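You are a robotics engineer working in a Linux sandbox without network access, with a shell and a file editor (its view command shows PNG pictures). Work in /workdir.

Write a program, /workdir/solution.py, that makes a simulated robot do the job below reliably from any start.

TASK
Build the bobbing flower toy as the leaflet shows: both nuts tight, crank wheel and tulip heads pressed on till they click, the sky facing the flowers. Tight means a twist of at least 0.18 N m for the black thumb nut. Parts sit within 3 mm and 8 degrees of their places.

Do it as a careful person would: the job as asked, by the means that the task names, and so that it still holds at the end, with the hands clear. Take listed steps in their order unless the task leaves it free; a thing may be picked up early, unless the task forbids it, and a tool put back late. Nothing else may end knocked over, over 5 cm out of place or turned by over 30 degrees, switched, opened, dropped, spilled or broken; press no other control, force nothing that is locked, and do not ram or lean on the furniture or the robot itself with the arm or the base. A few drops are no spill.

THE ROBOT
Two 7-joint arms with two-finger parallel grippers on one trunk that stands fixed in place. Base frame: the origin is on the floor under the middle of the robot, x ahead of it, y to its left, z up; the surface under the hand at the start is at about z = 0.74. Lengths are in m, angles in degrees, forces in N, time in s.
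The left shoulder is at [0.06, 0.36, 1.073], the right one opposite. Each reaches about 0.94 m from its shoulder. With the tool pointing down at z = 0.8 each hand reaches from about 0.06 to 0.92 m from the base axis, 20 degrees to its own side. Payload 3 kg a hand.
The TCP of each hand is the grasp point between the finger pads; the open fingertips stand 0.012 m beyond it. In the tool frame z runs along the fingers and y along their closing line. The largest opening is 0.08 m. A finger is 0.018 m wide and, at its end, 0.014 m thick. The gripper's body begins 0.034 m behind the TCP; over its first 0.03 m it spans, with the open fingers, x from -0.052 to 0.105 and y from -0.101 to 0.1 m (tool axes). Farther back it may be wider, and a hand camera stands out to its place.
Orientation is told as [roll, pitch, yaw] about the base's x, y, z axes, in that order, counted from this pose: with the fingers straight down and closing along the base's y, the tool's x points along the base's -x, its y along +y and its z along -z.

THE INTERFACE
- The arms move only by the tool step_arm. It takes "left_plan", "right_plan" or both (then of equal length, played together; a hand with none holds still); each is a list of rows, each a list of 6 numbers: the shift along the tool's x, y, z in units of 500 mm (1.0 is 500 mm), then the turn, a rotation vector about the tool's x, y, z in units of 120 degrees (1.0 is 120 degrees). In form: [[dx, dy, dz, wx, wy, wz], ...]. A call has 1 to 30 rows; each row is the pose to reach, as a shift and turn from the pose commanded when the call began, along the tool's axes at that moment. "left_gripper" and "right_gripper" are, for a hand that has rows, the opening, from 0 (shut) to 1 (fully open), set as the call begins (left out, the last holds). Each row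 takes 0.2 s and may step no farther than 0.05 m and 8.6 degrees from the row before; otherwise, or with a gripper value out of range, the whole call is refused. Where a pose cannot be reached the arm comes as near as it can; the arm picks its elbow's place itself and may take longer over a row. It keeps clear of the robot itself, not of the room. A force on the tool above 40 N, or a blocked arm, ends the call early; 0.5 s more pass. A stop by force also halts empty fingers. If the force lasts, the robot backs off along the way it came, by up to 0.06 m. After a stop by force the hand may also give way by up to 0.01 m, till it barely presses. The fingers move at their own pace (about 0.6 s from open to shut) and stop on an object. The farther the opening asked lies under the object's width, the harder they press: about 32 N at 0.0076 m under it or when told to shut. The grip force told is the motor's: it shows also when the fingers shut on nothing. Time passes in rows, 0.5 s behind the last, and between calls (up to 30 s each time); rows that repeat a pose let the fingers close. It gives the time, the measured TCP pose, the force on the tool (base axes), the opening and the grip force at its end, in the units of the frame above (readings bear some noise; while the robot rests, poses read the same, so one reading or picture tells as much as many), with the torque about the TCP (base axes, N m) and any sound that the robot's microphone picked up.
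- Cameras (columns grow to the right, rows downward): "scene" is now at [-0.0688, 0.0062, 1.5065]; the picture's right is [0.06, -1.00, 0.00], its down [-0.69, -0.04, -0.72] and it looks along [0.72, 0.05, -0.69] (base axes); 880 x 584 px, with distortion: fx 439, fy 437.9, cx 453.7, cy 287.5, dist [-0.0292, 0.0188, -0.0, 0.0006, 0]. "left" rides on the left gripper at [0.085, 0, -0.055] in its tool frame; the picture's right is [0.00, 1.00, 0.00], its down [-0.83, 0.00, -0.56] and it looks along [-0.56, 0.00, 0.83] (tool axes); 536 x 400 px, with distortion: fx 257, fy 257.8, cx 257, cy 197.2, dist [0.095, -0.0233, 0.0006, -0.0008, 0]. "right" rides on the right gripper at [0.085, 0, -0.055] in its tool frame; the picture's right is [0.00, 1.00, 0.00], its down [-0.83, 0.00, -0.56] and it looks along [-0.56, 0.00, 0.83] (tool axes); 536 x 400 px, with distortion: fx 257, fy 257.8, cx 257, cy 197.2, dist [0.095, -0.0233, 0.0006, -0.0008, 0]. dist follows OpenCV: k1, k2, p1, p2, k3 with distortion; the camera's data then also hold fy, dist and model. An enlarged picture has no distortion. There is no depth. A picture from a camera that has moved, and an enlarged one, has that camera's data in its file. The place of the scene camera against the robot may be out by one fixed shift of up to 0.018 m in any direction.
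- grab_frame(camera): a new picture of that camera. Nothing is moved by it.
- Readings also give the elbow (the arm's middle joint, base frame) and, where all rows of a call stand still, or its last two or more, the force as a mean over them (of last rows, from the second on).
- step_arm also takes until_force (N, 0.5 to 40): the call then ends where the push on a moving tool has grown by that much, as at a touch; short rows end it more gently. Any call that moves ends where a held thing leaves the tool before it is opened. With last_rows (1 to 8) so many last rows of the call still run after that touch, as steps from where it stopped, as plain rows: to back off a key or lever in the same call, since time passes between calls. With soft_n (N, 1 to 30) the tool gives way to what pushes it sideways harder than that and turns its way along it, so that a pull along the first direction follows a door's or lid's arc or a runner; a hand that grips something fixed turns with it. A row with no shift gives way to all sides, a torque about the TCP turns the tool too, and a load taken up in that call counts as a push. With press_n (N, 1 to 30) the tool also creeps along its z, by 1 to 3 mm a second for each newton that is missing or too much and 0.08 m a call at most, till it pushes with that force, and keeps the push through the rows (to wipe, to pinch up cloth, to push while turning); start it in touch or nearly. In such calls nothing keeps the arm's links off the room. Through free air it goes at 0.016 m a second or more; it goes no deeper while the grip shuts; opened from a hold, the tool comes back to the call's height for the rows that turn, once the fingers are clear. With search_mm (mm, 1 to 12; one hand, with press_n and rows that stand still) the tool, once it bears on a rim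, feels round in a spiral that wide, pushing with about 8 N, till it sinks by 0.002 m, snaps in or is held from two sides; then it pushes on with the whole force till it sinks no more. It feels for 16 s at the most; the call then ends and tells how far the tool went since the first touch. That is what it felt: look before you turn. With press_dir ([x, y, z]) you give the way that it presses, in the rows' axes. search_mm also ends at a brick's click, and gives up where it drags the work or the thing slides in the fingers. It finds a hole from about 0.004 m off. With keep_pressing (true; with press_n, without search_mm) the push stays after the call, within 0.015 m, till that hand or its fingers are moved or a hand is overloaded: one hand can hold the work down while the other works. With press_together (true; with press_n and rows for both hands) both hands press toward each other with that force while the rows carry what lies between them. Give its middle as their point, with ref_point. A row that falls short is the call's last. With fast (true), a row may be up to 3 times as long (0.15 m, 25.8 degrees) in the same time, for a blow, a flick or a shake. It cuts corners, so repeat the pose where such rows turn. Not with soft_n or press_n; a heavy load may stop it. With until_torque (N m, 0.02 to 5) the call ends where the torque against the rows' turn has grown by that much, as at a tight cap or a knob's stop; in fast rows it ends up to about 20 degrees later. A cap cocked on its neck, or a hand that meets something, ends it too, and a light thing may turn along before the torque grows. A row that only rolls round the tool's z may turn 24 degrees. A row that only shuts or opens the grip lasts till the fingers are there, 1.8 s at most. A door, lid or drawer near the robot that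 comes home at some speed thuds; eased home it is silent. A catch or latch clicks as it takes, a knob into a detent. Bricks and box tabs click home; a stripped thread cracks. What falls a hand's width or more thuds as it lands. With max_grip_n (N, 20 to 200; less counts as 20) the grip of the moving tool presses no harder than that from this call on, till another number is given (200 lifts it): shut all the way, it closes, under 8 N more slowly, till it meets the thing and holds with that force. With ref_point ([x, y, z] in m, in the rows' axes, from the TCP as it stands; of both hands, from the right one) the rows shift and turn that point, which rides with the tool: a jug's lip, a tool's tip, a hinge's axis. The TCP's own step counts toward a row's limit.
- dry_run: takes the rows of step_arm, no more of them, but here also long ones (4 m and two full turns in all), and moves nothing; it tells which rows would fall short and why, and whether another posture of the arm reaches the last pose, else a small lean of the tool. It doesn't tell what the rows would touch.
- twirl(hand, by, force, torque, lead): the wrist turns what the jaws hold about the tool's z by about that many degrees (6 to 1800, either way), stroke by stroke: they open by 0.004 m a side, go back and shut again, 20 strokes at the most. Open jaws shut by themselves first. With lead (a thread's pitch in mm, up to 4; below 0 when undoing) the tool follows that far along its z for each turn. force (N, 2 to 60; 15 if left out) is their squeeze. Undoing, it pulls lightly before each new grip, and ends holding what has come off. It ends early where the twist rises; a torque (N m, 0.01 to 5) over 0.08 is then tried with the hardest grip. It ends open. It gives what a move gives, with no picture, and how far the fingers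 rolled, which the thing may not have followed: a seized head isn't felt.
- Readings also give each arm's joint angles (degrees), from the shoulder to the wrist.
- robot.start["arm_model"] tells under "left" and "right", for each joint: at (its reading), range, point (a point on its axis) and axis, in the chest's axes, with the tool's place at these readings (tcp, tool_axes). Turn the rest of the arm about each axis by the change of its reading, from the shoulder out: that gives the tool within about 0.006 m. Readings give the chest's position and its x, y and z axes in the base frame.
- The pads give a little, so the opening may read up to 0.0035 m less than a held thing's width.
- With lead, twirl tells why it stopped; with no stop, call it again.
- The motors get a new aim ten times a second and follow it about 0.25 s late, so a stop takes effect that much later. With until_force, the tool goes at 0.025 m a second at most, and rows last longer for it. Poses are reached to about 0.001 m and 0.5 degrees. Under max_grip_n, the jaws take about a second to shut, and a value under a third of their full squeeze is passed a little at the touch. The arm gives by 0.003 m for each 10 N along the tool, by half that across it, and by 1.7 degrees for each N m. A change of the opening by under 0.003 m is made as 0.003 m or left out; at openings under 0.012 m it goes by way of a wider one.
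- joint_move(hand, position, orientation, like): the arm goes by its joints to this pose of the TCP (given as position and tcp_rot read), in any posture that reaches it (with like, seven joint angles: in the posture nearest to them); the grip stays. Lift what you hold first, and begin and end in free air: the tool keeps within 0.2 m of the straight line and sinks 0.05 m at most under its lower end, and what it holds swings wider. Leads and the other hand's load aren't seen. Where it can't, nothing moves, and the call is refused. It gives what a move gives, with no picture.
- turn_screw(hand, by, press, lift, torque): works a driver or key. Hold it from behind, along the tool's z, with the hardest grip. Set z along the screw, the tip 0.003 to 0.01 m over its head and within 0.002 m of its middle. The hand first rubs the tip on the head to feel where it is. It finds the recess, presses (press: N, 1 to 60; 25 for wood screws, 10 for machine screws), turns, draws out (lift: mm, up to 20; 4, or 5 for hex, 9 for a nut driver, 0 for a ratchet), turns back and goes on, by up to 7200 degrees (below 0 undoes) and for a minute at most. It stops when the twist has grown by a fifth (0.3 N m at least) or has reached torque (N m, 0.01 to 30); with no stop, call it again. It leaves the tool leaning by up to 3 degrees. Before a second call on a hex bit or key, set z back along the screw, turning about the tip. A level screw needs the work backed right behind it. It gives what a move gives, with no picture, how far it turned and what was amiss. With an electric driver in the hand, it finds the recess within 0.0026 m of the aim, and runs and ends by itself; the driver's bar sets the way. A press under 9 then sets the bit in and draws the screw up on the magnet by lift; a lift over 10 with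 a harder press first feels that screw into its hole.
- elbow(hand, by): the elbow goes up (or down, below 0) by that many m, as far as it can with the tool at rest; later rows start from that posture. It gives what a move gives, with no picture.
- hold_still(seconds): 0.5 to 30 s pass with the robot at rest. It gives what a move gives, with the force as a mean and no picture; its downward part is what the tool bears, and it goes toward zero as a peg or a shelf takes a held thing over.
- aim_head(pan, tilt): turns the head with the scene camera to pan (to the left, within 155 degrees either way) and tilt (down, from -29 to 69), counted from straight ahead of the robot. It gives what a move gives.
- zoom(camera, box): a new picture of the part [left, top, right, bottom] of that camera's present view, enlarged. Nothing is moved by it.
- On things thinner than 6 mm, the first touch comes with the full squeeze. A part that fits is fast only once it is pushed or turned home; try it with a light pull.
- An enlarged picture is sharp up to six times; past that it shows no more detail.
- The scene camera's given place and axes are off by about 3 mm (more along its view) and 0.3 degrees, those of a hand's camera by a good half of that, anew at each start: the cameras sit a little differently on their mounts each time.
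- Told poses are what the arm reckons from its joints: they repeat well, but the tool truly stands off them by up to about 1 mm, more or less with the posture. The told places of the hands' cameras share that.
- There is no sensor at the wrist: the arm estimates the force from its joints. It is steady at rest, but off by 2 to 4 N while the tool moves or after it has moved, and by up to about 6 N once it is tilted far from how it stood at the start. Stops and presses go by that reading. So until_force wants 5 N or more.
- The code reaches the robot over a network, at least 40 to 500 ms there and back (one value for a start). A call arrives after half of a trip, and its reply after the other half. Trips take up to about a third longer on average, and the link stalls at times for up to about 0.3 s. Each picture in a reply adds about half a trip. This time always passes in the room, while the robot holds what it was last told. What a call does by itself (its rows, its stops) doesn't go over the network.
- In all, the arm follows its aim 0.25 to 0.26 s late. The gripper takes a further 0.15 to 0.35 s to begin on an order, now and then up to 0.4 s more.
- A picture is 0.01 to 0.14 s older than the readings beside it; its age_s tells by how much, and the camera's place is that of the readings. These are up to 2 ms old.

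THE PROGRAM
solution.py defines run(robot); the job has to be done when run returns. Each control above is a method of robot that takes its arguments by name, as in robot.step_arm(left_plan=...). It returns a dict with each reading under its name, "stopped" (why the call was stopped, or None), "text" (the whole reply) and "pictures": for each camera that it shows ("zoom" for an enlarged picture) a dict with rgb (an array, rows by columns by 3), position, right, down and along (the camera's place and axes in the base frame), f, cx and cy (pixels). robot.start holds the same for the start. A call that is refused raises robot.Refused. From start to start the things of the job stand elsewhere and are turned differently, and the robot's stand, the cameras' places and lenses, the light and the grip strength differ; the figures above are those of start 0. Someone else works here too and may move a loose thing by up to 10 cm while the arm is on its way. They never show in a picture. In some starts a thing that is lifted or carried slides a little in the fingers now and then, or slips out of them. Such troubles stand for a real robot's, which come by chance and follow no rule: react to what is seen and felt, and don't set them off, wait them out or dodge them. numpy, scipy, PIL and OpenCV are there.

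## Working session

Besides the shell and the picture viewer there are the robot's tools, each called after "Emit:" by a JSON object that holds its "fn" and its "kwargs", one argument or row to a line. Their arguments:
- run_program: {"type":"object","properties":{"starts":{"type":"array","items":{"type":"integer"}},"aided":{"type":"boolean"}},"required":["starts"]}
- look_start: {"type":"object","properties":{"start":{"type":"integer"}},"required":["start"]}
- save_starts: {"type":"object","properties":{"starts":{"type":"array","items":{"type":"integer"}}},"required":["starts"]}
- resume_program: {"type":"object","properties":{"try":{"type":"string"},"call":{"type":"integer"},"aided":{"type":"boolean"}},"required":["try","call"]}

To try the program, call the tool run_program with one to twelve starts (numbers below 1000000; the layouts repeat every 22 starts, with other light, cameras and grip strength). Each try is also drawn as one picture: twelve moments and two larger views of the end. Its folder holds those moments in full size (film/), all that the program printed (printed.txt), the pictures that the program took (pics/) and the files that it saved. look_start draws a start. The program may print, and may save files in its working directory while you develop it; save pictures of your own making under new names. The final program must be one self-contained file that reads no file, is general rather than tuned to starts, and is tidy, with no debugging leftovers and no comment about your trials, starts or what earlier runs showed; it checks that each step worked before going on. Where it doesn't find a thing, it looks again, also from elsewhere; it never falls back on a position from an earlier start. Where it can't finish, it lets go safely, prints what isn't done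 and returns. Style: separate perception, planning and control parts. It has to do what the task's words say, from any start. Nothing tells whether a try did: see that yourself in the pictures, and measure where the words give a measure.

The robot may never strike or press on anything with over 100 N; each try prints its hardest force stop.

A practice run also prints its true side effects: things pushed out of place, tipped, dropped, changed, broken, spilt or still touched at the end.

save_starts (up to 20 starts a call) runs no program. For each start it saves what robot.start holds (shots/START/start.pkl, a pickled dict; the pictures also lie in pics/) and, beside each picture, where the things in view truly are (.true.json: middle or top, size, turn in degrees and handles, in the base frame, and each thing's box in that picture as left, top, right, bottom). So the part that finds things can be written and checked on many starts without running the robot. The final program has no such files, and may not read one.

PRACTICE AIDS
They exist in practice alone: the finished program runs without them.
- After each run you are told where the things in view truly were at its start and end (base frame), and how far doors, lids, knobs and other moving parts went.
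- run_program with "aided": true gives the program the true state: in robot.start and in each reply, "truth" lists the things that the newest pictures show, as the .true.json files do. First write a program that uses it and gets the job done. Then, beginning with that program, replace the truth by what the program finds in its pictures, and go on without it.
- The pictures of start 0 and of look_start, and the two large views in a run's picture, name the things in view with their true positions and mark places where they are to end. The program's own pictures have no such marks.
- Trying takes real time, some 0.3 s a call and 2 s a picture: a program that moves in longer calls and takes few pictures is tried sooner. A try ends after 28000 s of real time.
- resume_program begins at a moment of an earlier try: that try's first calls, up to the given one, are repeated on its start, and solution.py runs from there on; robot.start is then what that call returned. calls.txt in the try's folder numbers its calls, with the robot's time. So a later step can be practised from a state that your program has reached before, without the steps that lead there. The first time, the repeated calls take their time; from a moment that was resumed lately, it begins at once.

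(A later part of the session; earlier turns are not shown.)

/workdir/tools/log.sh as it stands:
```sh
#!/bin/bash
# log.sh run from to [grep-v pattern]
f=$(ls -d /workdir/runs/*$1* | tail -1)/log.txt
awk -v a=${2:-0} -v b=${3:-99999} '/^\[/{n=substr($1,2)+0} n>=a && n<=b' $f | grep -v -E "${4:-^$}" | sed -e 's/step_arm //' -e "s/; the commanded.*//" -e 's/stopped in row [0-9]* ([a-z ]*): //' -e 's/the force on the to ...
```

```bash
cd /workdir; grep -n "while " src/*.py; python tools/story.py 051_start30[3479] 2>&1 | cut -c1-300;  python tools/story.py 051_start310 | cut -c1-300; W=1500 python tools/story.py 051_start306 | cut -c1-900; head -1500 runs/051_start308/log.txt > /tmp/l308; mv /tmp/l308 runs/051_start308/log.txt; W=200 tools/log.sh 051_start306 380 396
```

```text
src/30_vision.py:264:    while ladder[-1] > 0.0012:
src/30_vision.py:311:    while votes.max() > 0.2:
src/50_planning.py:260:            while depths[k] < self.clearance(T) - 0.065 and self.narrowest([shift(0, 0, -depths[k] - 0.025) @ T], 0) > 0.025:
src/60_control.py:21:    """One arm with its gripper. A held thing is its load; while it works at close quarters, it is engaged in a grip."""
src/60_control.py:69:        while poses:
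src/70_job.py:693:        while going and left:
== 051_start303
  i17 562 toadstool slipped out of fingers
== 051_start304
  i16 427 right arm was stopped: stopped in row 6 (right hand): force 
== 051_start307
  i6 182 nut slipped out of fingers; 199 nut GONE
== 051_start309
== 051_start310
== 051_start306
  end 391 leaf pair can't be made out at its place; 395 lay_down; 395 leaf pair can't be laid down; 397 lay_down; 397 leaf pair can't be laid down; 399 lay_down; 399 leaf pair can't be laid down; 401 lay_down; 401 leaf pair can't be laid down; 403 lay_down; 403 leaf pair can't be laid down; 405 lay_down; 405 leaf pair can't be laid down; 407 lay_down; 407 leaf pair can't be laid down
[380] left 1 {} [ 685.3 -169.1 789.1] yaw -161 lean 45>19 F [-1. 1.6 1.5] o 39.9 
[381] left 7 {until_force: 8} [ 715.7 -159. 757.8] yaw -161 lean 45>19 F [-1.7 0.9 1.6] o 39.9 
[382] fit [382] leaf pair s0.87 n113 d[ 1.1 0.2 0.4 0. -0. -4.6] {}
[383] left 1 {left_gripper: 0.0} [ 715.7 -159. 757.8] yaw -161 lean 45>19 F [-1.6 0.6 1.7] o 16.7 
[384] left 3 {} [ 715.9 -159.1 772.5] yaw -161 lean 45>19 F [-1.4 0.8 -1.3] o 16.7 
[384] carry
[385] left 21 {} [ 741.5 26.9 1026.6] yaw -124 lean 45>52 F [-1.6 0.2 1. ] o 16.7 (J, [27, 42, 13, 70, -56, 77, -69]) 
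[386] fit [386] leaf pair s0.34 n90 d[ 1.8 -0.2 1.9 -0.1 1. -0.5] {left: [-0.2, -0.3, 0.0]}
[386] fit [386] leaf pair s0.46 n74 d[ 1.6 -0.3 6.3 0.5 -22.1 0.9] {}
[386] fit [386] leaf pair s0.17 n89 d[-0.8 -0.5 1.7 -0.2 -1.3 2.3] {}
[386] fit [386] leaf pair s0.15 n66 d[-2.1 -0.4 -1.9 0.3 -1. -0.3] {}
[386] fit [386] leaf pair s0.09 n76 d[-0.8 0.2 0.5 -1.9 -2.5 0.7] {}
[386] fit [386] leaf pair s0.14 n58 d[ 1.3 -0.3 2.3 2.5 -6.5 -1. ] {}
[386] fit [386] leaf pair s0.16 n57 d[ 3. 0.3 2. 0.7 -1.5 0.1] {}
[386] fit [386] leaf pair s0.28 n47 d[ 2. -0.4 2.8 0.1 0.6 0. ] {}
[386] fit [386] leaf pair s0.49 n63 d[ 5.9 -0.3 0.2 0.1 -16.7 0. ] {}
[386] fit [386] leaf pair s0.21 n52 d[ 0.4 0.3 -0.9 0.2 -1.9 0.1] {}
[387] fit [386, 387] leaf pair s0.36 n91 d[ 1.9 -0.2 2. -0. 0.9 -0.4] {left: [-0.2, -0.3, 0.0]}
[387] fit [386, 387] leaf pair s0.46 n74 d[ 1.6 -0.3 6.3 0.5 -22.1 0.9] {}
[387] fit [386, 387] leaf pair s0.17 n89 d[-0.8 -0.5 1.7 -0.2 -1.3 2.3] {}
[387] fit [386, 387] leaf pair s0.15 n66 d[-2.1 -0.4 -1.9 0.3 -1. -0.3] {}
[387] fit [386, 387] leaf pair s0.09 n76 d[-0.8 0.2 0.5 -1.9 -2.5 0.7] {}
[387] fit [386, 387] leaf pair s0.22 n64 d[-1.5 0.5 -1.6 -0.4 1.2 -1.2] {}
[387] fit [386, 387] leaf pair s0.24 n55 d[ 2.4 -0.3 2. 0.3 -1.4 1. ] {}
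[387] fit [386, 387] leaf pair s0.08 n95 d[-0. 0. 0.3 -0.5 -0.7 0.4] {}
[387] fit [386, 387] leaf pair s0.14 n58 d[ 1.2 -0.4 2.5 2.6 -7.1 -1. ] {}
[387] fit [386, 387] leaf pair s0.20 n59 d[ 3.4 0.4 1.9 1.3 -2.9 0. ] {}
[387] fit [386, 387] leaf pair s0.21 n67 d[ 1.2 -0.3 3.9 1.6 -9.6 -1.2] {}
[387] fit [386, 387] leaf pair s0.46 n63 d[ 5.9 -0.3 0.2 0.1 -16.8 -0. ] {}
[387] fit [386, 387] leaf pair s0.21 n52 d[ 0.4 0.3 -0.9 0.2 -1.9 0.1] {}
[388] left 6 {until_force: 8} [742.4 23.9 991.4] yaw -119 lean 45>58 F [-0.2 1.7 0.7] o 16.7 
[388] eyes_on left
[389] right 25 {right_gripper: 1.0} [ 742.9 -275.1 1068.1] yaw 90 lean 18>91 F [-4. 0.3 -1.1] o 79.8 (J, [2, 25, 1, 86, 18, 70, -94]) 
[389] -> eyes_on [left, right] 3.0s
[389] measure left leaf pair
[391] fit [390, 391] leaf pair s0.40 n141 d[ 2. -0.2 1.9 -0.1 0.5 -0.5] {left: [-0.2, -0.4, -0.0], right: [-0.9, 0.7, 1.9]}
[391] fit [390, 391] leaf pair s0.50 n131 d[ 5.2 -0.3 0.9 -0.2 -2.8 -0.9] {right: [-0.5, 1.6, 5.2]}
[391] fit [390, 391] leaf pair s0.08 n175 d[ 0.3 -0. 1.4 0.6 -1.8 0.6] {right: [0.8, 0.2, 0.3]}
[391] fit [390, 391] leaf pair s0.38 n131 d[ 2. -0.2 -1.2 -0. -2.6 -0.4] {right: [-0.4, 1.2, 3.9]}
[391] fit [390, 391] leaf pair s0.10 n168 d[ 0.3 -0.3 0.1 -0.6 -1.1 0.9] {right: [0.4, -0.3, -0.7]}
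[391] fit [390, 391] leaf pair s0.21 n132 d[ 0.2 -0.1 1.7 -1.8 3.2 0.7] {right: [-0.8, -0.4, -0.8]}
[391] fit [390, 391] leaf pair s0.31 n146 d[ 0.3 -0.1 -0.6 1.2 -3.2 1.1] {right: [-1.5, -0.3, -1.1]}
[391] fit [390, 391] leaf pair s0.25 n103 d[ 0.4 -1.7 1. -1.2 -3.3 1.1] {right: [-0.3, 0.3, 1.4]}
[391] fit [390, 391] leaf pair s0.16 n116 d[ 0.2 -0.3 -0.3 0.6 2.8 0.5] {right: [-0.5, 0.3, 0.6]}
[391] fit [390, 391] leaf pair s0.15 n142 d[ 2.2 0.3 2.6 -0.8 -0.8 -1.6] {right: [1.4, 0.5, 1.1]}
[391] fit [390, 391] leaf pair s0.49 n134 d[ 5.1 -0.3 0.9 -0.1 2.4 -0.7] {right: [-0.5, 1.6, 5.1]}
[391] fit [390, 391] leaf pair s0.49 n134 d[ 5.2 -0.2 0.7 -0. -17.2 -0.3] {right: [-0.4, 1.6, 5.3]}
[391] fit [390, 391] leaf pair s0.20 n127 d[-1. 0.1 0.9 0. -9.8 -0.2] {}
[391] fit [390] leaf pair s0.42 n81 d[ 2.2 -0.1 1.8 0. 0.3 -0.1] {left: [-0.2, -0.4, -0.0]}
[391] fit [390] leaf pair s0.32 n72 d[ 2.9 -0.2 2.5 0.7 -5.9 -0.3] {}
[391] fit [390] leaf pair s0.09 n129 d[-0.4 -0.2 -0.3 0.7 -0.5 0.3] {}
[391] fit [390] leaf pair s0.54 n84 d[ 2.2 -0.2 -1.4 -0.1 -2.5 -0.4] {}
[391] fit [390] leaf pair s0.11 n140 d[-0.6 -0.2 2.7 -0.1 -2.7 1.4] {}
[391] fit [390] leaf pair s0.20 n61 d[ 1.4 -0.6 1.7 1.9 -5.3 -0.5] {}
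[391] fit [390] leaf pair s0.16 n70 d[ 2.2 0.1 0.3 0.1 6.6 -0.1] {}
[391] fit [390] leaf pair s0.39 n77 d[ 4.2 -0.2 1.7 0.1 -0.7 0. ] {}
[391] fit [390] leaf pair s0.46 n84 d[ 5.6 -0.2 0.5 -0.1 -17. -0.2] {}
[391] fit [390] leaf pair s0.25 n69 d[-2.1 0.4 0.5 0.1 -3.2 -0. ] {}
[391] fit [390] long stem s0.35 n13 d[ 0.1 -0.6 -0. 0.7 0.1 0. ] {}
[391] fit [390] long stem s0.05 n11 d[ 0.2 -0.1 0. 0.1 0.2 -0. ] {}
[391] fit [390] leaf pair s0.48 n83 d[ 0.1 0. -0.1 -0.1 -0.1 -0.3] | long stem s0.00 n0 d[0. 0. 0. 0. 0. 0.] {}
[391] !! measure the leaf pair cant be made out at its place
[391] !! install the leaf pair cant be made out at its place
[391] PRINT Trouble: the leaf pair cant be made out at its place.
[391] recover
[392] left 16 {until_force: 15} [ 741.1 24.9 1043.5] yaw -119 lean 45>58 F [-0.9 1.1 0.7] o 16.7 
[393] elbow left 0 {by: 0.15} [ 741.1 25. 1043.5] yaw -119 lean 45>58 F [-0.9 1. 0.7] o 16.7 (J, [29, 45, 12, 62, -53, 84, -70]) 
[393] TEXT left hand out of reach, approached as far as the arm can: row 1
[393] survey
[394] right 25 {right_gripper: 1.0} [ 398.9 -548.6 999.7] yaw 25 lean 1>137 F [-1.7 1.1 -0.8] o 79.8 (J, [-16, -23, -13, 153, -6, 50, -49]) 
[395] fit [395] grp s0.83 n110 d[ 1.3 -0.8 -0. 0.1 0. 0.1] {}
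[395] fit [395] leaflet s0.98 n50 d[ 1.1 -0.9 0. -0. -0. 0.3] {}
[395] fit [395] grp s0.99 n75 d[ 0.3 -1.4 0. -0. 0. -0. ] {}
[395] fit [395] grp s0.68 n82 d[ 2.5 0.1 -0. 0. 0. -0.1] {}
[395] fit [395] grp s0.68 n82 d[ 0.1 -2.5 -0.1 0. 0. -3.1] {}
[395] fit [395] grp s0.65 n81 d[-9.9 2.6 -0.1 0. -0. 8.6] {}
[395] fit [395] grp s0.68 n82 d[10. -7.4 -0. 0. 0. -8.8] {}
[395] fit [395] grp s0.62 n79 d[-16.5 20.8 -0. -0. 0. 24.8] {}
[395] fit [395] grp s0.99 n153 d[ 1.5 0.1 -0.1 0.1 0.1 0.1] {}
[395] fit [395] red tulip s0.90 n31 d[ 0.5 -0.2 -0. -0. -0. -4.8] {}
[395] fit [395] yellow tulip s0.88 n34 d[-0.5 0. -0. 0. 0. -8.7] {}
[395] install leaf pair
[395] misfit leaf pair out 108.1 beside 4.6 askew 2.8
[395] plan leaf pair
[395] -> plan NONE 3.9s
[395] rescue leaf pair
[395] lay_down left
[395] !! lay_down the leaf pair cant be laid down
[395] !! rescue the leaf pair cant be laid down
[395] !! install the leaf pair cant be laid down
[395] PRINT Trouble: the leaf pair cant be laid down.
[395] recover
[396] elbow left 0 {by: 0.15} [ 741. 25.3 1043.5] yaw -119 lean 45>58 F [-1.6 1.5 0.6] o 16.7 (J, [29, 45, 12, 62, -53, 84, -70]) 
[396] TEXT left hand out of reach, approached as far as the arm can: row 1
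[396] survey
```

```bash
cd /workdir; cat src/50_planning.py | sed -n 1,400p
```

```text
# ======================================================================================================
# Planning
# ======================================================================================================

DOWN = np.diag([-1.0, 1.0, -1.0, 1.0])
HANDS = ("left", "right")
SHOULDERS = {"left": np.array([0.06, 0.36, 1.073]), "right": np.array([0.06, -0.36, 1.073])}
MIDDLE_ROLL = {"left": -45.0, "right": 45.0}
WRIST_BACK, WRIST_OFFSET, LONGEST_STRETCH, WIDEST_ROLL = 0.207, 0.088, 0.708, 150.0
EYE = np.array([0.085, 0.0, -0.055])
EYE_AXES = np.array([[0.0, 1.0, 0.0], [-0.8261, 0.0, -0.5635], [-0.5635, 0.0, 0.8261]])
WIDE_OPEN = 0.08
LEAST_GAP, STANDOFF = 0.0015, 0.035


def tool_pose(position, yaw=0.0, lean=0.0):
    """The tool turned by yaw from straight down, with its fingers leaning out toward that heading."""
    return shift(position) @ turn(Z, yaw) @ turn(Y, -lean) @ DOWN


def toward_shoulder(side, tools):
    """The way from the last joint's head to the shoulder, in the tools' axes."""
    way = SHOULDERS[side] - tools[..., :3, 3] + WRIST_BACK * tools[..., :3, 2]
    return np.einsum("...i,...ij->...j", way, tools[..., :3, :3])


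def posture(side, tools):
    """How far the arm is stretched (m), its last joint is rolled from mid-range and its wrist is bent (degrees)."""
    x, y, z = np.moveaxis(toward_shoulder(side, tools), -1, 0)
    return (np.hypot(np.hypot(x, y) - WRIST_OFFSET, z), wrap(np.degrees(np.arctan2(y, x)) - MIDDLE_ROLL[side]),
            np.degrees(np.arctan2(np.hypot(x, y), -z)))


def strain(side, tools, widest_roll=WIDEST_ROLL):
    """What it costs the arm to stand at these tool poses; infinite where it can't."""
    stretch, roll, bend = posture(side, tools)
    lean = np.degrees(np.arccos(np.clip(-tools[..., 2, 2], -1, 1)))
    straightness = 107 - bend - 100 * stretch   # where hand and forearm come into line, the arm swings about
    cost = sum(np.maximum(excess, 0) ** 2
               for excess in (lean / 40, (stretch - 0.67) / 0.03, (abs(roll) - 100) / 40, straightness / 10))
    able = (0.3 < stretch) & (stretch < LONGEST_STRETCH) & (abs(roll) < widest_roll) & (bend > 22) & (bend < 135)
    return np.where(able & (lean < 80), cost, np.inf)


def within_reach(side, T):
    """The pose drawn toward the shoulder as far as the arm's length asks."""
    for _ in range(3):
        excess = max(posture(side, T)[0] - LONGEST_STRETCH + 0.001, 0)
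        T = shift(unit((SHOULDERS[side] - at(T)) * (1, 1, 0)) * excess) @ T
    return T


def arm_rods(side, T):
    """The wrist and the forearm as rods: (one end, other end, radius)."""
    offset = T[:3, :3] @ unit(toward_shoulder(side, T) * (1, 1, 0))
    wrist = at(T) - WRIST_BACK * T[:3, 2] + WRIST_OFFSET * offset
    axle = 0.05 * np.cross(T[:3, 2], offset)
    return [(wrist - axle, wrist + axle, 0.056), (wrist, wrist + 0.3 * unit(SHOULDERS[side] + 0.15 * Z - wrist), 0.058)]


def finger_boxes(opening):
    one = FINGER_BOXES + (0, opening / 2, 0)
    return np.vstack([one, np.sort(one * (1, -1, 1), axis=1)])


def lowest(boxes, poses):
    """The height over the table of the boxes' lowest corner, at each pose."""
    up = poses[..., 2, :3]
    return (up @ boxes.mean(axis=1).T - abs(up) @ (boxes[:, 1] - boxes[:, 0]).T / 2).min(axis=-1) + poses[..., 2, 3] - TABLE


def arm_cloud(side, T, berth=0.02):
    """Points on a skin that lies at some distance around an arm."""
    parts = [apply(T, grid(*[steps(a - berth, b + berth, 0.016) for a, b in box.T]))
             for box in np.vstack([HAND_BOXES, finger_boxes(WIDE_OPEN)[[0, 5]]])]
    ball = unit(grid(*[(-1, -0.4, 0.4, 1)] * 3))
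    parts += [a + s * (b - a) + (radius + berth) * ball for a, b, radius in arm_rods(side, T) for s in steps(0, 1, 0.1)]
    return np.vstack(parts)


def inscribed_balls(boxes):
    for low, high in boxes:
        radius = (high - low).min() / 2
        yield from ((centre, radius) for centre in grid(*[steps(a + radius, b - radius, 1.5 * radius) for a, b in zip(low, high)]))


class Space:
    """What an arm has to keep clear of, as points, and the tool poses that it had better shun."""

    FAR = 0.03
    MAP_CORNER, MAP_SIZE, MAP_STEP = np.array([0.4, -0.7]), np.array([200, 350]), 0.004
    BALLS = [(*ball, side) for side in SIDES for ball in inscribed_balls(np.sort(FINGER_BOXES * (1, side, 1), axis=1))]
    BALLS += [(*ball, 0) for ball in inscribed_balls(HAND_BOXES)]

    def __init__(self, clouds, shunned=()):
        points = np.vstack(clouds)
        self.points = points[np.argsort(points[:, 2])].astype(np.float32)
        self.heights, self.shunned = self.points[:, 2].copy(), shunned

    def tree(self):
        return cKDTree(self.points, balanced_tree=False)

    def floor_map(self):
        free = np.ones(self.MAP_SIZE, np.uint8)
        free[self.cells(self.points[self.heights < TABLE + 0.2])] = 0
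        return cv2.distanceTransform(free, cv2.DIST_L2, 5) * self.MAP_STEP

    def cells(self, points):
        cells = np.clip((points[..., :2] - self.MAP_CORNER) / self.MAP_STEP + 0.5, 0, self.MAP_SIZE - 1).astype(int)
        return cells[..., 0], cells[..., 1]

    def room(self, points):
        """How far it is from each of the points to the nearest thing, seen from above."""
        return self.floor_map[self.cells(points)]

    def aversion(self, tools):
        cost = 0
        for T in self.shunned:
            likeness = np.einsum("...ij,ij->...", tools[..., :3, :3], T[:3, :3])
            cost = cost + 1.5 * np.exp(5 * (likeness - 3) - ((tools[..., :3, 3] - at(T)) ** 2).sum(axis=-1) / 0.1 ** 2)
        return cost

    def admits(self, tools, openings):
        """A quick and rough test of many tool poses, which only those fail that are surely blocked."""
        free = np.ones(len(tools), bool)
        for centre, radius, side in self.BALLS:
            T = tools[free]
            points = T[:, :3, 3] + T[:, :3, :3] @ centre + T[:, :3, 1] * side * openings[free, None] / 2
            free[free] = np.isinf(self.tree.query(points, distance_upper_bound=radius + LEAST_GAP)[0])
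        return free

    def above(self, z):
        return self.points[np.searchsorted(self.heights, np.float32(z - self.FAR)):]

    def gap(self, boxes, T):
        """The distance between the points and the boxes at that pose, up to FAR."""
        to_local, boxes = inverse(T).astype(np.float32), boxes.astype(np.float32)
        local = to_local[:3, :3] @ self.above(TABLE + lowest(boxes, T)).T + to_local[:3, 3:]
        for axis in (2, 0, 1):
            low, high = boxes[:, 0, axis].min() - self.FAR, boxes[:, 1, axis].max() + self.FAR
            local = local[:, (local[axis] > low) & (local[axis] < high)]
        outside = np.maximum(np.maximum(boxes[:, 0, :, None] - local, local - boxes[:, 1, :, None]), 0)
        return float(np.sqrt((outside ** 2).sum(axis=1).min(initial=self.FAR ** 2)))

    def body_gap(self, side, T):
        """The same for hand, wrist and forearm, with the table counted in."""
        gap = min(self.gap(HAND_BOXES, T), lowest(HAND_BOXES, T))
        for a, b, radius in arm_rods(side, T):
            bottom = min(a[2], b[2]) - radius
            points = self.above(bottom) - a
            beside = points - np.outer(np.clip(points @ (b - a) / ((b - a) @ (b - a)), 0, 1), b - a)
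            gap = min(gap, np.sqrt((beside ** 2).sum(axis=1).min(initial=1)) - radius, bottom - TABLE)
        return gap

    def hand_gap(self, side, T, opening, load=None):
        held = self.gap(load.shape.boxes, T @ load.local) if load else self.FAR
        return min(self.body_gap(side, T), self.gap(finger_boxes(opening), T), held)


def tightness(gap):
    return np.inf if gap < LEAST_GAP else (max(0.008 - gap, 0) / 0.004) ** 2


# ---- Paths

def swing_and_yaw(T):
    swing = turn_onto(-Z, T[:3, 2])
    return turn_vector(swing), heading((inverse(swing) @ T @ DOWN)[:3, 0])


def righted(T, share):
    """The tool with that share of its lean taken back."""
    swing = swing_and_yaw(T)[0]
    return turn_about(at(T), turn(swing, -share * norm(swing))) @ T


def glide(side, start, goal, step, step_turn=7.5):
    """Poses along a straight line to the goal, yawing the way round that the wrist's range allows."""
    (swing0, yaw0), (swing1, yaw1) = swing_and_yaw(start), swing_and_yaw(goal)
    swept = wrap(heading(at(goal) - SHOULDERS[side]) - heading(at(start) - SHOULDERS[side]))
    about = posture(side, goal)[1] - posture(side, start)[1] + swept
    yawed = about + wrap(yaw1 - yaw0 - about)
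    count = int(np.ceil(max(norm(at(goal) - at(start)) / step, (abs(yawed) + norm(swing1 - swing0)) / step_turn, 1)))
    poses = []
    for s in np.arange(1, count + 1) / count:
        swing = swing0 + s * (swing1 - swing0)
        poses.append(shift(at(start) + s * (at(goal) - at(start))) @ turn(swing, norm(swing))
                     @ turn(Z, yaw0 + s * yawed) @ DOWN)
    return poses


def way_out(side, start, space, opening, load):
    """Where a hand at close quarters best backs off to, in a straight line."""
    def room(way):
        gaps = [space.hand_gap(side, shift(way * length) @ start, opening, load) for length in steps(0.01, 0.05, 0.01)]
        return np.mean(gaps) + min(gaps) - 0.002 * way @ start[:3, 2]

    ways = [way for way in unit(grid((-1, 0, 1), (-1, 0, 1), (0.2, 1, 3))) if np.isfinite(strain(side, shift(way * 0.05) @ start))]
    return shift(0.05 * max(ways, key=room, default=-start[:3, 2])) @ start


class Router:
    """Finds a clear way for a hand, in three stretches: up, across and down."""

    WIDE = 0.02

    def __init__(self, side, start, goal, space, opening, load=None):
        self.side, self.start, self.goal, self.space, self.opening, self.load = side, start, goal, space, opening, load
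        self.needed = [min(0.7 * self.gap(T), 0.008) for T in (start, goal)]

    def gap(self, T):
        return self.space.hand_gap(self.side, T, self.opening, self.load)

    def stretch(self, a, b):
        return [within_reach(self.side, T) for T in glide(self.side, a, b, 0.03)]

    def narrowest(self, poses, needed):
        least = Space.FAR if np.isfinite(strain(self.side, np.array(poses), WIDEST_ROLL + 10)).all() else -1
        for T in poses:
            if least < needed:
                break
            least = min(least, self.gap(T))
        return least

    def completed(self, across):
        """The whole way with this stretch across, if the ways up and down are clear."""
        ends = self.stretch(self.start, across[0]), self.stretch(across[-1], self.goal)
        clear = all(self.gap(T) >= needed for poses, needed in zip(ends, self.needed) for T in poses)
        return (ends[0], across, ends[1]) if clear else None

    def level(self, options, least_gap):
        """The first wide way that goes across level, or else the widest.

        Options: the share of its lean that the tool gives up, and how far it comes toward the robot at either end."""
        best = None
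        for (righting, *backs), rise in itertools.product(options, (0, 0.025, 0.05, 0.08, 0.12, 0.16, 0.21, 0.27)):
            top = max(self.start[2, 3], self.goal[2, 3]) + rise
            first, last = (within_reach(self.side, shift(-back, 0, top - T[2, 3]) @ righted(T, righting))
                           for T, back in zip((self.start, self.goal), backs))
            across = self.stretch(first, last)
            width = self.narrowest(across, least_gap) if top <= 1.25 else -1
            way = width > least_gap and self.completed([first] + across)
            if way:
                best, least_gap = way, width
                if width > self.WIDE:
                    break
        return best

    def clearance(self, T):
        return np.minimum(lowest(self.load.shape.boxes, T @ self.load.local), lowest(finger_boxes(self.opening), T))

    def sagging(self, way):
        """The way let down toward its ends as far as there is room."""
        across, depths = way[1], np.zeros(len(way[1]))
        for k, T in enumerate(across):
            while depths[k] < self.clearance(T) - 0.065 and self.narrowest([shift(0, 0, -depths[k] - 0.025) @ T], 0) > 0.025:
                depths[k] += 0.025
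        for k, end in ((0, self.start), (-1, self.goal)):
            depths[k] = min(depths[k], across[k][2, 3] - end[2, 3])
        rows, depths = np.arange(len(across)), np.maximum(np.minimum.accumulate(depths), np.minimum.accumulate(depths[::-1])[::-1])
        depths = (depths + 0.033 * abs(rows - rows[:, None])).min(axis=1)
        return self.completed([shift(0, 0, -depth) @ T for depth, T in zip(depths, across)]) or way

    def exposure(self, way):
        """Height times distance: what makes a way a bad one to carry things by."""
        poses = np.array([T for stretch in way for T in stretch])
        return np.linalg.norm(np.diff(poses[:, :3, 3], axis=0), axis=1) @ (self.clearance(poses[1:]) + 0.04)

    def way(self):
        """The way, or None. A load is carried low, and past what is in the way rather than over it."""
        way = self.level([(righting, back, back) for righting in (0, 0.5) for back in (0, 0.06, 0.15)], 0.004)
        if not (way and self.load):
            return way
        ahead = np.array([apply(T @ self.load.local, self.load.shape.middle)[0] for T in (self.start, self.goal)])
        lanes = [self.level([(0, *np.maximum(ahead - lane, 0))], self.WIDE) for lane in (0.66, 0.61) if ahead.max() > lane]
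        return min((self.sagging(way) for way in [way, *lanes] if way), key=self.exposure)


def route(*arguments):
    return Router(*arguments).way()


# ---- Grips

class Station:
    """A pose of a part, and the straight way and its length by which the part leaves or comes to it.

    Square: the fingers have to point along that way. Short: how far the part has yet to drop from there.
    Spares: by how much the open fingers may stand wider than the part."""

    def __init__(self, pose, way=Z, length=0.015, cost=0.0, square=False, short=0.0, spares=(0.022, 0.013, 0.007)):
        self.pose, self.way, self.length, self.cost = pose, way, length, cost
        self.square, self.short, self.spares = square, short, spares


def first_station(thing, space):
    """Where a thing is taken. The sky leans back in its rack, and the closing fingers tip it forward."""
    if thing.kind is SKY and thing.root.kind is RACKS[2][0]:
        righted = thing.parent.pose @ SKY_RIGHTED
        return Station(righted, righted[:3, 2], 0.03, spares=(0.06,))
    if thing.stray:
        ways = [Z, *unit(grid((-1, 1), (0, -0.5, 0.5), (1, 0.25)))]
        return Station(thing.pose, max(ways, key=lambda way: min(0.003, *[
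            space.gap(thing.shape.boxes, shift(way * length) @ thing.pose) for length in steps(0.02, 0.05, 0.01)])), 0.05)
    return Station(thing.pose, length=0.05 if thing.root.kind is BASE else 0.035 if thing.bottom > 0.004 else 0.015)


class Grip:
    """How one hand stands at a part at a station, how wide it opens there and how it backs away when empty."""

    def __init__(self, side, tool, width, station, space, own):
        self.side, self.tool, self.width, self.station = side, tool, width, station
        self.opening, self.back, self.cost = None, None, np.inf
        carried = [shift(station.way * station.length * part) @ tool for part in (0.33, 0.67, 1)]
        body = min(space.body_gap(side, tool), own.gap(HAND_BOXES, tool))
        if min(body, space.gap(finger_boxes(width), tool)) < LEAST_GAP or np.isinf(strain(side, carried[-1])):
            return
        fingers = {}
        for spare in station.spares:
            opening = min(width + spare, WIDE_OPEN)
            boxes = finger_boxes(opening)
            if lowest(boxes, tool) > 0.001:
                fingers[opening] = min(space.gap(boxes, tool), own.gap(boxes, tool) + 0.001)
        if not fingers or max(fingers.values()) < LEAST_GAP:
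            return
        self.opening = max(fingers, key=fingers.get)
        gap = min(body, fingers[self.opening], *(space.hand_gap(side, T, width) for T in carried))
        for way in (-tool[:3, 2], unit(Z - tool[:3, 2]), Z):
            poses = [shift(way * length) @ tool for length in (0.012, 0.025, 0.04, 0.055)]
            if gap >= LEAST_GAP and np.isfinite(strain(side, poses[-1])):
                cost = tightness(min(gap, *(min(space.hand_gap(side, T, self.opening), own.gap(HAND_BOXES, T),
                                                own.gap(finger_boxes(self.opening), T) + 0.001) for T in poses)))
                if cost < self.cost - 0.2:
                    self.cost, self.back = cost, way * 0.055
                if cost < tightness(gap) + 0.2:
                    break


def grasps(holds, bites=()):
    """Tool poses in a part's frame all round each hold's closing line, with their widths and costs.

    With bites (mm) come further ones, in which the fingertips' corners reach only so far past the hold."""
    nips = [(quarter @ at_mm(0, 0, bite - 12 * np.cos(np.radians(lean)) - 9 * np.sin(np.radians(abs(lean)))) @ turn(Y, lean),
             (13 - bite) / 4) for quarter in spins(Y, 90) for lean in steps(-60, 60, 15) for bite in bites]
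    all_round, found = [(T, 0) for T in spins(Y, 15)] + nips, []
    for point, line, width, cost, *only in holds:
        way = only[0] if only else np.cross(unit(np.cross(line, Z if abs(line[2]) < 0.9 else X)), line)
        frame = at_mm(*point)
        frame[:3, :3] = np.column_stack([np.cross(line, way), line, way])
        found += [(frame @ T @ flip, width * MM, cost + extra)
                  for T, extra in all_round[:1 if only else None] for flip in (STANDING, HALF_TURN)]
    return tuple(np.array(column, float) for column in zip(*found))


NO_GRASPS = (np.zeros((0, 4, 4)), np.zeros(0), np.zeros(0))


@functools.cache
def all_grasps(kind):
    """Every grasp by which a part can be taken at a pinch."""
    poses, widths, costs = grasps(kind.holds + kind.makeshifts, (3.5, 6, 10))
    sound = Space([kind.shape.cloud]).admits(poses, widths + 0.007)
    return poses[sound], widths[sound], costs[sound]


def station_costs(kind, options, station, space, hands=HANDS, screened=True):
    """A first guess of what it costs to be at a station, for each hand, grasp and twin."""
    poses, widths, costs = options
    tools = station.pose @ kind.twins[None] @ poses[:, None]
    strains = np.array([strain(side, tools) + (0 if side in hands else np.inf) for side in HANDS])
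    able = (lowest(finger_boxes(0.02), tools) > 0.001) & (lowest(HAND_BOXES, tools) > LEAST_GAP) & np.isfinite(strains).any(axis=0)
    if station.square:
        able &= -tools[..., :3, 2] @ station.way > np.cos(np.radians(5))
    if screened:
        able[able] = space.admits(tools[able], widths[np.nonzero(able)[0]] + min(station.spares))
    return np.where(able, strains, np.inf) + costs[:, None] / 2 + station.cost + space.aversion(tools)


def plan_carries(kind, options, layers, space, holding=None, hands=HANDS):
    """The cheapest chain of carries through one station of each layer, as pairs of grips; or None.

    The options are the grasps to choose from. A part that is in a hand already comes with holding: (side, tool pose
    in the part's frame, width). Clearances are checked closely only for the chain in the lead."""
    if not all(layers):
        return None
    if holding:
        options = [np.concatenate([column, [own]]) for column, own in zip(options, (*holding[1:], 0))]
    poses, widths, _ = options
    stations = [station for layer in layers for station in layer]
    table = np.array([station_costs(kind, options, station, space, hands, layer in (layers[0], layers[-1])).astype(np.float32)
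                      for layer in layers for station in layer])
    grips, own, cloud = {}, {}, kind.shape.cloud
    if holding:
        near_hand = abs(apply(inverse(holding[1]), cloud)[:, None] - HAND_BOXES.mean(axis=1)) < np.ptp(HAND_BOXES, axis=1) / 2 + 0.008
        cloud = cloud[~near_hand.all(axis=2).any(axis=1)]
        table[0], table[1:, 1 - HANDS.index(holding[0]), -1] = np.inf, np.inf
```

```bash
cd /workdir; sed -n 400,740p src/50_planning.py
```

```text
        table[0], table[1:, 1 - HANDS.index(holding[0]), -1] = np.inf, np.inf
        table[0, HANDS.index(holding[0]), -1, 0] = 0
        grips[0, HANDS.index(holding[0]), len(poses) - 1, 0] = None
    cheapest = table.min(axis=-1).reshape(len(stations), -1)
    numbers = np.split(np.arange(len(stations)), np.cumsum([len(layer) for layer in layers[:-1]]))
    for _ in range(2500):
        chain = cheapest_chain(cheapest, numbers)
        if chain is None:
            return None
        entries = [(index, *divmod(column, len(poses))) for index, column in chain]
        entries = [(*entry, int(table[entry].argmin())) for entry in entries]
        unchecked = [entry for entry in entries if entry not in grips]
        if not unchecked:
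            return [(grips[a], grips[b]) for a, b in zip(entries[::2], entries[1::2])]
        for index, hand, grasp, twin in unchecked:
            station = stations[index]
            if index not in own:
                own[index] = Space([apply(station.pose, cloud)])
            grip = Grip(HANDS[hand], station.pose @ kind.twins[twin] @ poses[grasp], widths[grasp], station, space, own[index])
            grips[index, hand, grasp, twin] = grip
            table[index, hand, grasp, twin] += grip.cost
            cheapest[index, hand * len(poses) + grasp] = table[index, hand, grasp].min()
            if np.isinf(grip.cost):
                break
    return None


def cheapest_chain(costs, layers):
    """Through one station of each layer, keeping a grasp (column) from each to the next: [(station, column), ...]."""
    total, trail = np.zeros(1), []
    for here, there in zip(layers, layers[1:]):
        taken = total[:, None] + costs[here]
        brought = taken.min(axis=0) + costs[there]
        trail.append((here[taken.argmin(axis=0)], there, brought.argmin(axis=1)))
        total = brought.min(axis=1)
    if not np.isfinite(total).any():
        return None
    station, chain = layers[-1][total.argmin()], []
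    for origins, there, columns in reversed(trail):
        column = int(columns[np.flatnonzero(there == station)[0]])
        chain = [(int(origins[column]), column), (int(station), column)] + chain
        station = origins[column]
    return chain


def standoff(grip, load, space):
    """The tool pose at which a load waits before it goes to its station: straight out, or else back toward the arm."""
    near = shift(grip.station.way * grip.station.length) @ grip.tool
    return max((within_reach(grip.side, shift(STANDOFF * unit(way)) @ near) for way in (grip.station.way, grip.back)),
               key=lambda T: min(space.hand_gap(grip.side, T, grip.width, load), 0.01))


def handiness(points, space):
    """What it costs to take a part that covers these points (the last axis but one), for want of room and reach."""
    middle = points.mean(axis=-2)
    stretch = np.hypot(middle[..., 0] - SHOULDERS["left"][0], abs(middle[..., 1]) - SHOULDERS["left"][1])
    crowding = (np.maximum(0.05 - space.room(points).min(axis=-1), 0) / 0.025) ** 2
    on_table = (points[..., 0].min(axis=-1) > 0.515) & (abs(points[..., 1]).max(axis=-1) < 0.5)
    return np.where(on_table, crowding + (np.maximum(stretch - 0.7, 0) / 0.05) ** 2, np.inf)


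def free_places(shape, T, space, cost=0.0):
    """Stations for a part that stands like that, at the two handiest free spots of the table."""
    T = shift(-apply(T, shape.middle) * (1, 1, 0)) @ T
    spots = grid(steps(0.56, 0.76, 0.02), steps(-0.4, 0.4, 0.02))
    points = spots[:, None] + shadow(apply(T, shape.cloud), 0.3, max(shape.radius / 10, 0.004))
    costs = handiness(points, space) + np.hypot(spots[:, 0] - 0.58, spots[:, 1]) * 6
    costs[space.room(points).min(axis=1) < 0.01] = np.inf
    for _ in range(2):
        k = costs.argmin()
        if np.isfinite(costs[k]):
            yield Station(shift(*spots[k], 0) @ T, cost=cost + costs[k] / 2)
            costs[np.linalg.norm(spots - spots[k], axis=1) < 0.1] = np.inf


def resting_places(kind, rests, space):
    """Stations where a part can be put down to be taken anew."""
    return [station for T, period in rests for yaw in range(0, period, 45)
            for station in free_places(kind.shape, turn(Z, yaw) @ T, space)]


# ---- Fallen parts

DIRECTIONS = cKDTree(unit([v for v in grid(*[range(-12, 13)] * 3) if abs(v).max() == 12]))
TILTS = np.array([turn(X, aside) @ tool_pose((0, 0, 0), 0, lean) for aside in (0, -25, 25) for lean in steps(-67.5, 67.5, 7.5)])


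@functools.cache
def toppling(kind):
    """A part's centre of mass and, for each of the directions in it that may point up: how high that centre stands,
    how high it ends when the part topples from there, and how far the part then is from its usual rest (degrees)."""
    centre, ups = kind.shape.cloud.mean(axis=0), DIRECTIONS.data
    heights = ((centre - np.unique(kind.shape.quads.reshape(-1, 3), axis=0)) @ ups.T).max(axis=0)
    near = DIRECTIONS.query(ups, 9)[1]
    end = near[np.arange(len(ups)), heights[near].argmin(axis=1)]
    for _ in range(7):
        end = end[end]
    usual = (kind.rests[0][0] @ kind.twins)[:, 2, :3]
    return centre, heights, heights[end], np.degrees(np.arccos(np.clip((ups[end] @ usual.T).max(axis=1), -1, 1)))


def lettings_go(kind, poses):
    """For each of these grasps and each tilt of the tool: how low over the table the fingers can let the part go,
    and what that costs, by how far it has to topple and how it will lie."""
    centre, heights, end_heights, astray = toppling(kind)
    ups = np.einsum("gij,tj->gti", poses[:, :3, :3], TILTS[:, 2, :3])
    k = DIRECTIONS.query(ups)[1]
    above_centre = np.einsum("gti,gi->gt", ups, poses[:, :3, 3] - centre)
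    hand = -TABLE - np.minimum(lowest(HAND_BOXES, TILTS) - 0.003, lowest(finger_boxes(0.06), TILTS))
    height = np.maximum(heights[k] + above_centre, hand) + 0.002
    return height, (height - above_centre - end_heights[k]) / 0.004 + astray[k] / 15


def lowering_places(load, space):
    """Stations at which a load may be let go, however it lies in the fingers."""
    (height,), (costs,) = lettings_go(load.kind, inverse(load.local)[None])
    return [station for k in np.argsort(costs)[:8] for yaw in spins(Z, 45)
            for station in free_places(load.shape, shift(0, 0, TABLE + height[k]) @ yaw @ TILTS[k] @ load.local, space, costs[k])]


def rescuing_grip(thing, space):
    """The grip by which a fallen part is best taken to be laid down anew, and the part's pose in it; or None.

    If need be the fingers come aslant, and turn the part as they shut."""
    (poses, widths, costs), here = all_grasps(thing.kind), first_station(thing, space)
    costs = costs + 2 * lettings_go(thing.kind, poses)[1].min(axis=1)
    for slant in (0, 18, -18, 36, -36):
        chain = plan_carries(thing.kind, (poses @ turn(X, slant), widths, costs), [[here], [here]], space)
        if chain:
            grip = chain[0][0]
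            return grip, turn(X, slant) @ inverse(grip.tool) @ thing.pose
        here.spares = (0.04, 0.028, 0.018)
    return None


def raking(thing, space):
    """How shut fingers can push a part to a handier place: the hand, and the tool's poses before and after; or None."""
    points = apply(thing.pose, thing.shape.cloud)
    own, spots, middle = Space([points]), shadow(points, 0.1, 0.004), points.mean(axis=0)
    pushes = []
    for way in np.array(spins(Z, 15))[:, :3, 0]:
        lengths = steps(0.01, 0.1, 0.01)
        covered = spots + lengths[:, None, None] * way[:2]
        clear = np.minimum.accumulate(space.room(covered).min(axis=1)) >= min(space.room(spots).min(), 0.004)
        costs = np.where(clear & (lengths > 0.025), handiness(covered, space) + lengths * 8, np.inf)
        pushes.append((costs.min() - handiness(spots, space), way, lengths[costs.argmin()]))
    tools = np.array([tool_pose((0, 0, TABLE), yaw, lean) for yaw in range(0, 360, 15) for lean in (0, 15, -15, 30, 45)])
    tools[:, 2, 3] += 0.002 - lowest(finger_boxes(0), tools)
    tips = tools[:, :3, 2] * 0.008
    for gain, way, length in sorted(pushes, key=lambda push: push[0]):
        line = abs(np.cross(points - middle, way)[:, 2]) < 0.012
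        behind = middle + way * (((points[line] - middle) @ way).min() - 0.022)
        firsts = tools.copy()
        firsts[:, :2, 3] = behind[:2] - tips[:, :2]
        lasts = shift(way * (length + 0.01)) @ firsts
        costs = np.array([np.maximum(strain(side, firsts), strain(side, lasts)) for side in HANDS]) + space.aversion(firsts)
        costs[:, ~space.admits(firsts, np.zeros(len(firsts)))] = np.inf
        for hand, k in zip(*np.unravel_index(np.argsort(costs, axis=None), costs.shape)):
            if gain > 0 or np.isinf(costs[hand, k]):
                break
            down = [shift(0, 0, rise) @ firsts[k] for rise in (0, 0.015, 0.035)]
            if (min(own.gap(np.vstack([HAND_BOXES, finger_boxes(0)]), T) for T in down) > LEAST_GAP
                    and all(space.hand_gap(HANDS[hand], T, 0) > 0.003 for T in down + glide(HANDS[hand], firsts[k], lasts[k], 0.015))):
                return HANDS[hand], firsts[k], lasts[k]
    return None


# ---- Sliding things within reach

def nudged(T, ahead, aside, yaw, coarseness=1):
    """Poses on the table within these ranges of a pose: along x, along y, and turned either way."""
    return np.array([shift(x, y, 0) @ turn_about(at(T), turn(Z, angle)) @ T
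                     for x, y, angle in grid(steps(*ahead, 0.005 * coarseness), steps(*aside, 0.01 * coarseness),
                                             steps(-yaw, yaw, 3 * coarseness))])


def apartness(poses, T):
    """About how far the ends of the toy move between a pose and each of these."""
    return np.linalg.norm((poses - T)[:, :3, 3], axis=1) + 0.12 * np.linalg.norm((poses - T)[:, :3, 0], axis=1)


def shadow(points, height, step):
    return np.unique(np.round(points[points[:, 2] < TABLE + height, :2] / step), axis=0) * step


def effort(side, tools):
    """The strain at these tool poses, going on smoothly where they are out of reach."""
    return np.minimum(strain(side, tools), 12) + (np.maximum(posture(side, tools)[0] - 0.675, 0) / 0.012) ** 2


def roomy_pose(shape, start, poses, costs, space, nudge=0.0, extra=lambda k: 0):
    """The cheapest of the poses to which a thing can slide, nudging nothing farther than given.

    Room around it counts too, and so does an extra cost that is worked out only for the poses in the lead."""
    taken = shadow(space.points, 0.1, 0.003)

    def room(T):
        return room_around(shape, T, taken) + nudge

    best, least, needed = start, np.inf, min(room(start) - 0.001, 0.006)
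    for k in np.argsort(costs):
        if costs[k] >= least:
            break
        cost = costs[k] + (max(0.015 - room(poses[k]), 0) / 0.006) ** 2
        if cost < least and all(room(between(start, poses[k], share)) > needed for share in steps(0.2, 1, 0.2)):
            best, least = min((best, least), (poses[k], cost + extra(k)), key=lambda option: option[1])
    return best


def building_site(base, space):
    """A free pose for the toy at which each hand reaches its stud from straight above, with room for the crank."""
    poses = nudged(shift(0.74, 0.04, TABLE) @ turn(Z, -90), (-0.08, 0.09), (-0.1, 0.1), 15)
    costs = np.linalg.norm(poses[:, :2, 3] - base[:2, 3], axis=1) * 5 + (poses[:, 0, 0] / 0.25) ** 2
    for side, stud in zip(HANDS, STUDS):
        costs += (np.maximum(posture(side, poses @ at_mm(*stud, 135) @ DOWN)[0] - 0.66, 0) / 0.012) ** 2
    room = space.room((poses @ at_mm(150, 0, 0))[:, :2, 3])
    return roomy_pose(BASE.shape, base, poses, costs + (np.maximum(0.05 - room, 0) / 0.03) ** 2, space)


def other_sites(base, space):
    """Free poses to which the toy can slide, well apart from each other, those most likely to be handy first."""
    middle = shift(0.73, 0.03, TABLE) @ turn(Z, -90)
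    poses = nudged(middle, (-0.06, 0.06), (-0.16, 0.16), 12, 2)
    costs, site = 30 * apartness(poses, middle), base
    for _ in range(16):
        costs[apartness(poses, site) < 0.04] = np.inf
        site = roomy_pose(BASE.shape, base, poses, costs, space)
        if site is base:
            return
        yield site


def giving_way(rack, home, space):
    """A pose for a rack, hardly off its home, that leaves the most room behind it."""
    poses = nudged(home, (-0.04, 0), (-0.01, 0.01), 15)
    costs = np.array([apply(T, rack.shape.corners)[:, 0].max() / 0.004 + abs(T[1, 3] - home[1, 3]) / 0.01 for T in poses])
    return roomy_pose(rack.shape, rack.pose, poses, costs, space)


def away_from(thing, base, space):
    """A free pose for the toy that leaves a hand room round a thing beside it."""
    poses = nudged(base, (-0.08, 0.04), (-0.16, 0.16), 18, 2)
    spots = shadow(apply(thing.pose, thing.shape.cloud), 0.1, 0.006)
    room = np.array([[room_around(BASE.shape, between(base, T, share), spots) for share in (0, 0.2, 1)] for T in poses])
    costs = np.maximum(0.11 - room[:, 2], 0) / 0.008 + np.linalg.norm(poses[:, :3, 3] - at(base), axis=1) * 10
    costs += (np.maximum(poses[:, 0, 3] - 0.75, 0) / 0.02) ** 2 + (poses[:, 0, 0] / 0.3) ** 2
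    return roomy_pose(BASE.shape, base, poses, np.where(room[:, 1] < room[:, 0] - 0.001, np.inf, costs), space)


def presenting(thing, base, toy, space):
    """A free pose for the toy at which a hand gets best at a part that has fallen onto it."""
    tools, widths, costs = all_grasps(thing.kind)
    tools = (thing.pose @ thing.kind.twins[:, None] @ tools).reshape(-1, 4, 4)
    widths, costs = np.tile(widths + 0.007, len(thing.kind.twins)), np.tile(costs, len(thing.kind.twins))
    close_by = Space([apply(base, toy)])
    likely = np.flatnonzero((tools[:, 2, 2] < -0.3) & (lowest(HAND_BOXES, tools) > LEAST_GAP))
    likely = likely[close_by.admits(tools[likely], widths[likely])]
    likely = likely[::1 + len(likely) // 400]
    costs = costs[likely] + [tightness(close_by.gap(np.vstack([HAND_BOXES, finger_boxes(widths[k])]), tools[k])) for k in likely]
    tools, costs = inverse(base) @ tools[likely[np.isfinite(costs)]], costs[np.isfinite(costs)]
    poses = nudged(shift(at(base)) @ turn(Z, -90), (-0.1, 0.02), (-0.12, 0.12), 54, 3)
    efforts = np.min([(effort(side, poses[:, None] @ tools) + costs).min(axis=1, initial=np.inf) for side in HANDS], axis=0)
    return roomy_pose(BASE.shape, base, poses, efforts + 10 * apartness(poses, base), space)


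def carrying_efforts(side, kind, starts, slot, toy, sites):
    """The tool poses in the toy's frame that put a part in a slot, and the effort for each start, site and such pose."""
    tools, widths, costs = grasps(kind.holds)
    tools, costs = (kind.twins[:, None] @ tools).reshape(-1, 4, 4), np.tile(costs, len(kind.twins))
    space, raised = Space([toy]), shift(0, 0, 0.003) @ slot
    costs += [tightness(min(space.gap(HAND_BOXES, T), space.gap(finger_boxes(widths[0] + 0.007), T))) if T[2, 2] < -0.3
              else np.inf for T in raised @ tools]
    tools, costs = tools[costs < 8], costs[costs < 8]
    at_start = effort(side, np.reshape(starts, (-1, 1, 1, 4, 4)) @ kind.twins[:, None] @ tools).min(axis=1)
    return raised @ tools, at_start[:, None] + effort(side, (sites @ raised)[:, None] @ tools) + costs


def swung_in(rack, base, toy, space):
    """Where the sky's rack gets when it is pulled by the fence's left end till the left hand reaches the sky."""
    angles = steps(0, 24, 1.5)
    poses = np.array([rack.pose @ turn_about((0.11, 0, 0), turn(Z, angle)) for angle in angles])
    handy_site = shift(base[0, 3], 0.05, TABLE) @ turn(Z, -90)
    costs = carrying_efforts("left", SKY, poses @ SKY_RIGHTED, SKY_SLOT, toy, handy_site[None])[1].min(axis=(1, 2))
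    costs += angles / 10 + 1.5 * (angles > 0)
    costs[[norm(at(T) - at(rack.home)) > 0.045 or norm(turn_vector(inverse(rack.home) @ T)) > 25 for T in poses]] = np.inf
    return roomy_pose(rack.shape, rack.pose, poses, costs, space, 0.022)


def finishing_site(side, kind, start, slot, base, toy, space):
    """A free pose for the toy at which a hand can take a part at its start and reach its slot with the same grasp."""
    poses = nudged(base, (-0.04, 0.03), (-0.14, 0.14), 15)
    costs = 5 * np.linalg.norm(poses[:, :3, 3] - at(base), axis=1) + (poses[:, 0, 0] / 0.25) ** 2
    tools, (efforts,) = carrying_efforts(side, kind, start, slot, toy, poses)
    if kind is FENCE:
        needed = shadow(arm_cloud(side, start @ grasps([picket_hold(1, 27, 45)])[0][0], 0), 0.16, 0.012)
        costs += [(max(-room_around(BASE.shape, T, needed), 0) / 0.012) ** 2 for T in poses]

    def crowding(k):
        return min(efforts[k, g] + min(tightness(space.body_gap(side, poses[k] @ tools[g]) - 0.003), 15)
                   for g in np.argsort(efforts[k])[:5]) - efforts[k].min()

    return roomy_pose(BASE.shape, base, poses, costs + efforts.min(axis=1), space, extra=crowding)


# ---- Points of view

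def visible_outline(eye, scope, shapes, others):
    """For each of the placed shapes, how many of its outline's points within a scope (centre, radius) the eye sees."""
    target, radius = scope
    along = unit(target - eye)
    right = unit(np.cross(along, Z))
    camera = Camera(eye, [right, np.cross(along, right), along], 40 * norm(target - eye) / radius, (40, 40), (80, 80))
    return [len(Outline(camera, *placed, [p for p in shapes if p is not placed] + others, 400).points) for placed in shapes]


def view_worth(eye, scope, first_eye, shapes, others):
    """What a second picture from that eye adds to one from the first."""
    crossing = np.sin(np.radians(angle_between(scope[0] - eye, scope[0] - first_eye)))
    return crossing * np.prod(np.minimum(visible_outline(eye, scope, shapes, others), 80) / 80) ** (1 / len(shapes))


def looking(target, yaw, dip, distance):
    """The tool pose at which a hand's camera looks at the target with that heading and dip."""
    T = tool_pose((0, 0, 0), yaw, 36 - dip)
    return shift(target - distance * apply(turn(Z, yaw) @ turn(Y, dip), X) - apply(T, EYE)) @ T


def lookouts(side, scope, first_eye, shapes, others, space):
    """Clear tool poses from which a hand's camera sees the scope well, the best first, with their worth."""
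    (target, radius), options = scope, []
    for yaw, dip, distance in grid(range(-165, 180, 15), (18, 30, 45), 1.25 * radius + np.array([0.21, 0.28, 0.36])):
        T = looking(target, yaw, dip, distance)
        crossing = np.sin(np.radians(angle_between(target - apply(T, EYE), target - first_eye)))
        options.append((crossing, (1.2 - distance) / (1 + 0.2 * float(strain(side, T)) + space.aversion(T)), T))
    found = []
    for crossing, ease, T in sorted(options, key=lambda option: -option[0] * option[1]):
        if len(found) == 24 or crossing * ease <= max([0] + [worth for worth, _ in found]):
            break
        if space.hand_gap(side, T, WIDE_OPEN) > 0.02:
            found.append((ease * view_worth(apply(T, EYE), scope, first_eye, shapes, others), T))
    return sorted(found, key=lambda option: -option[0])
```

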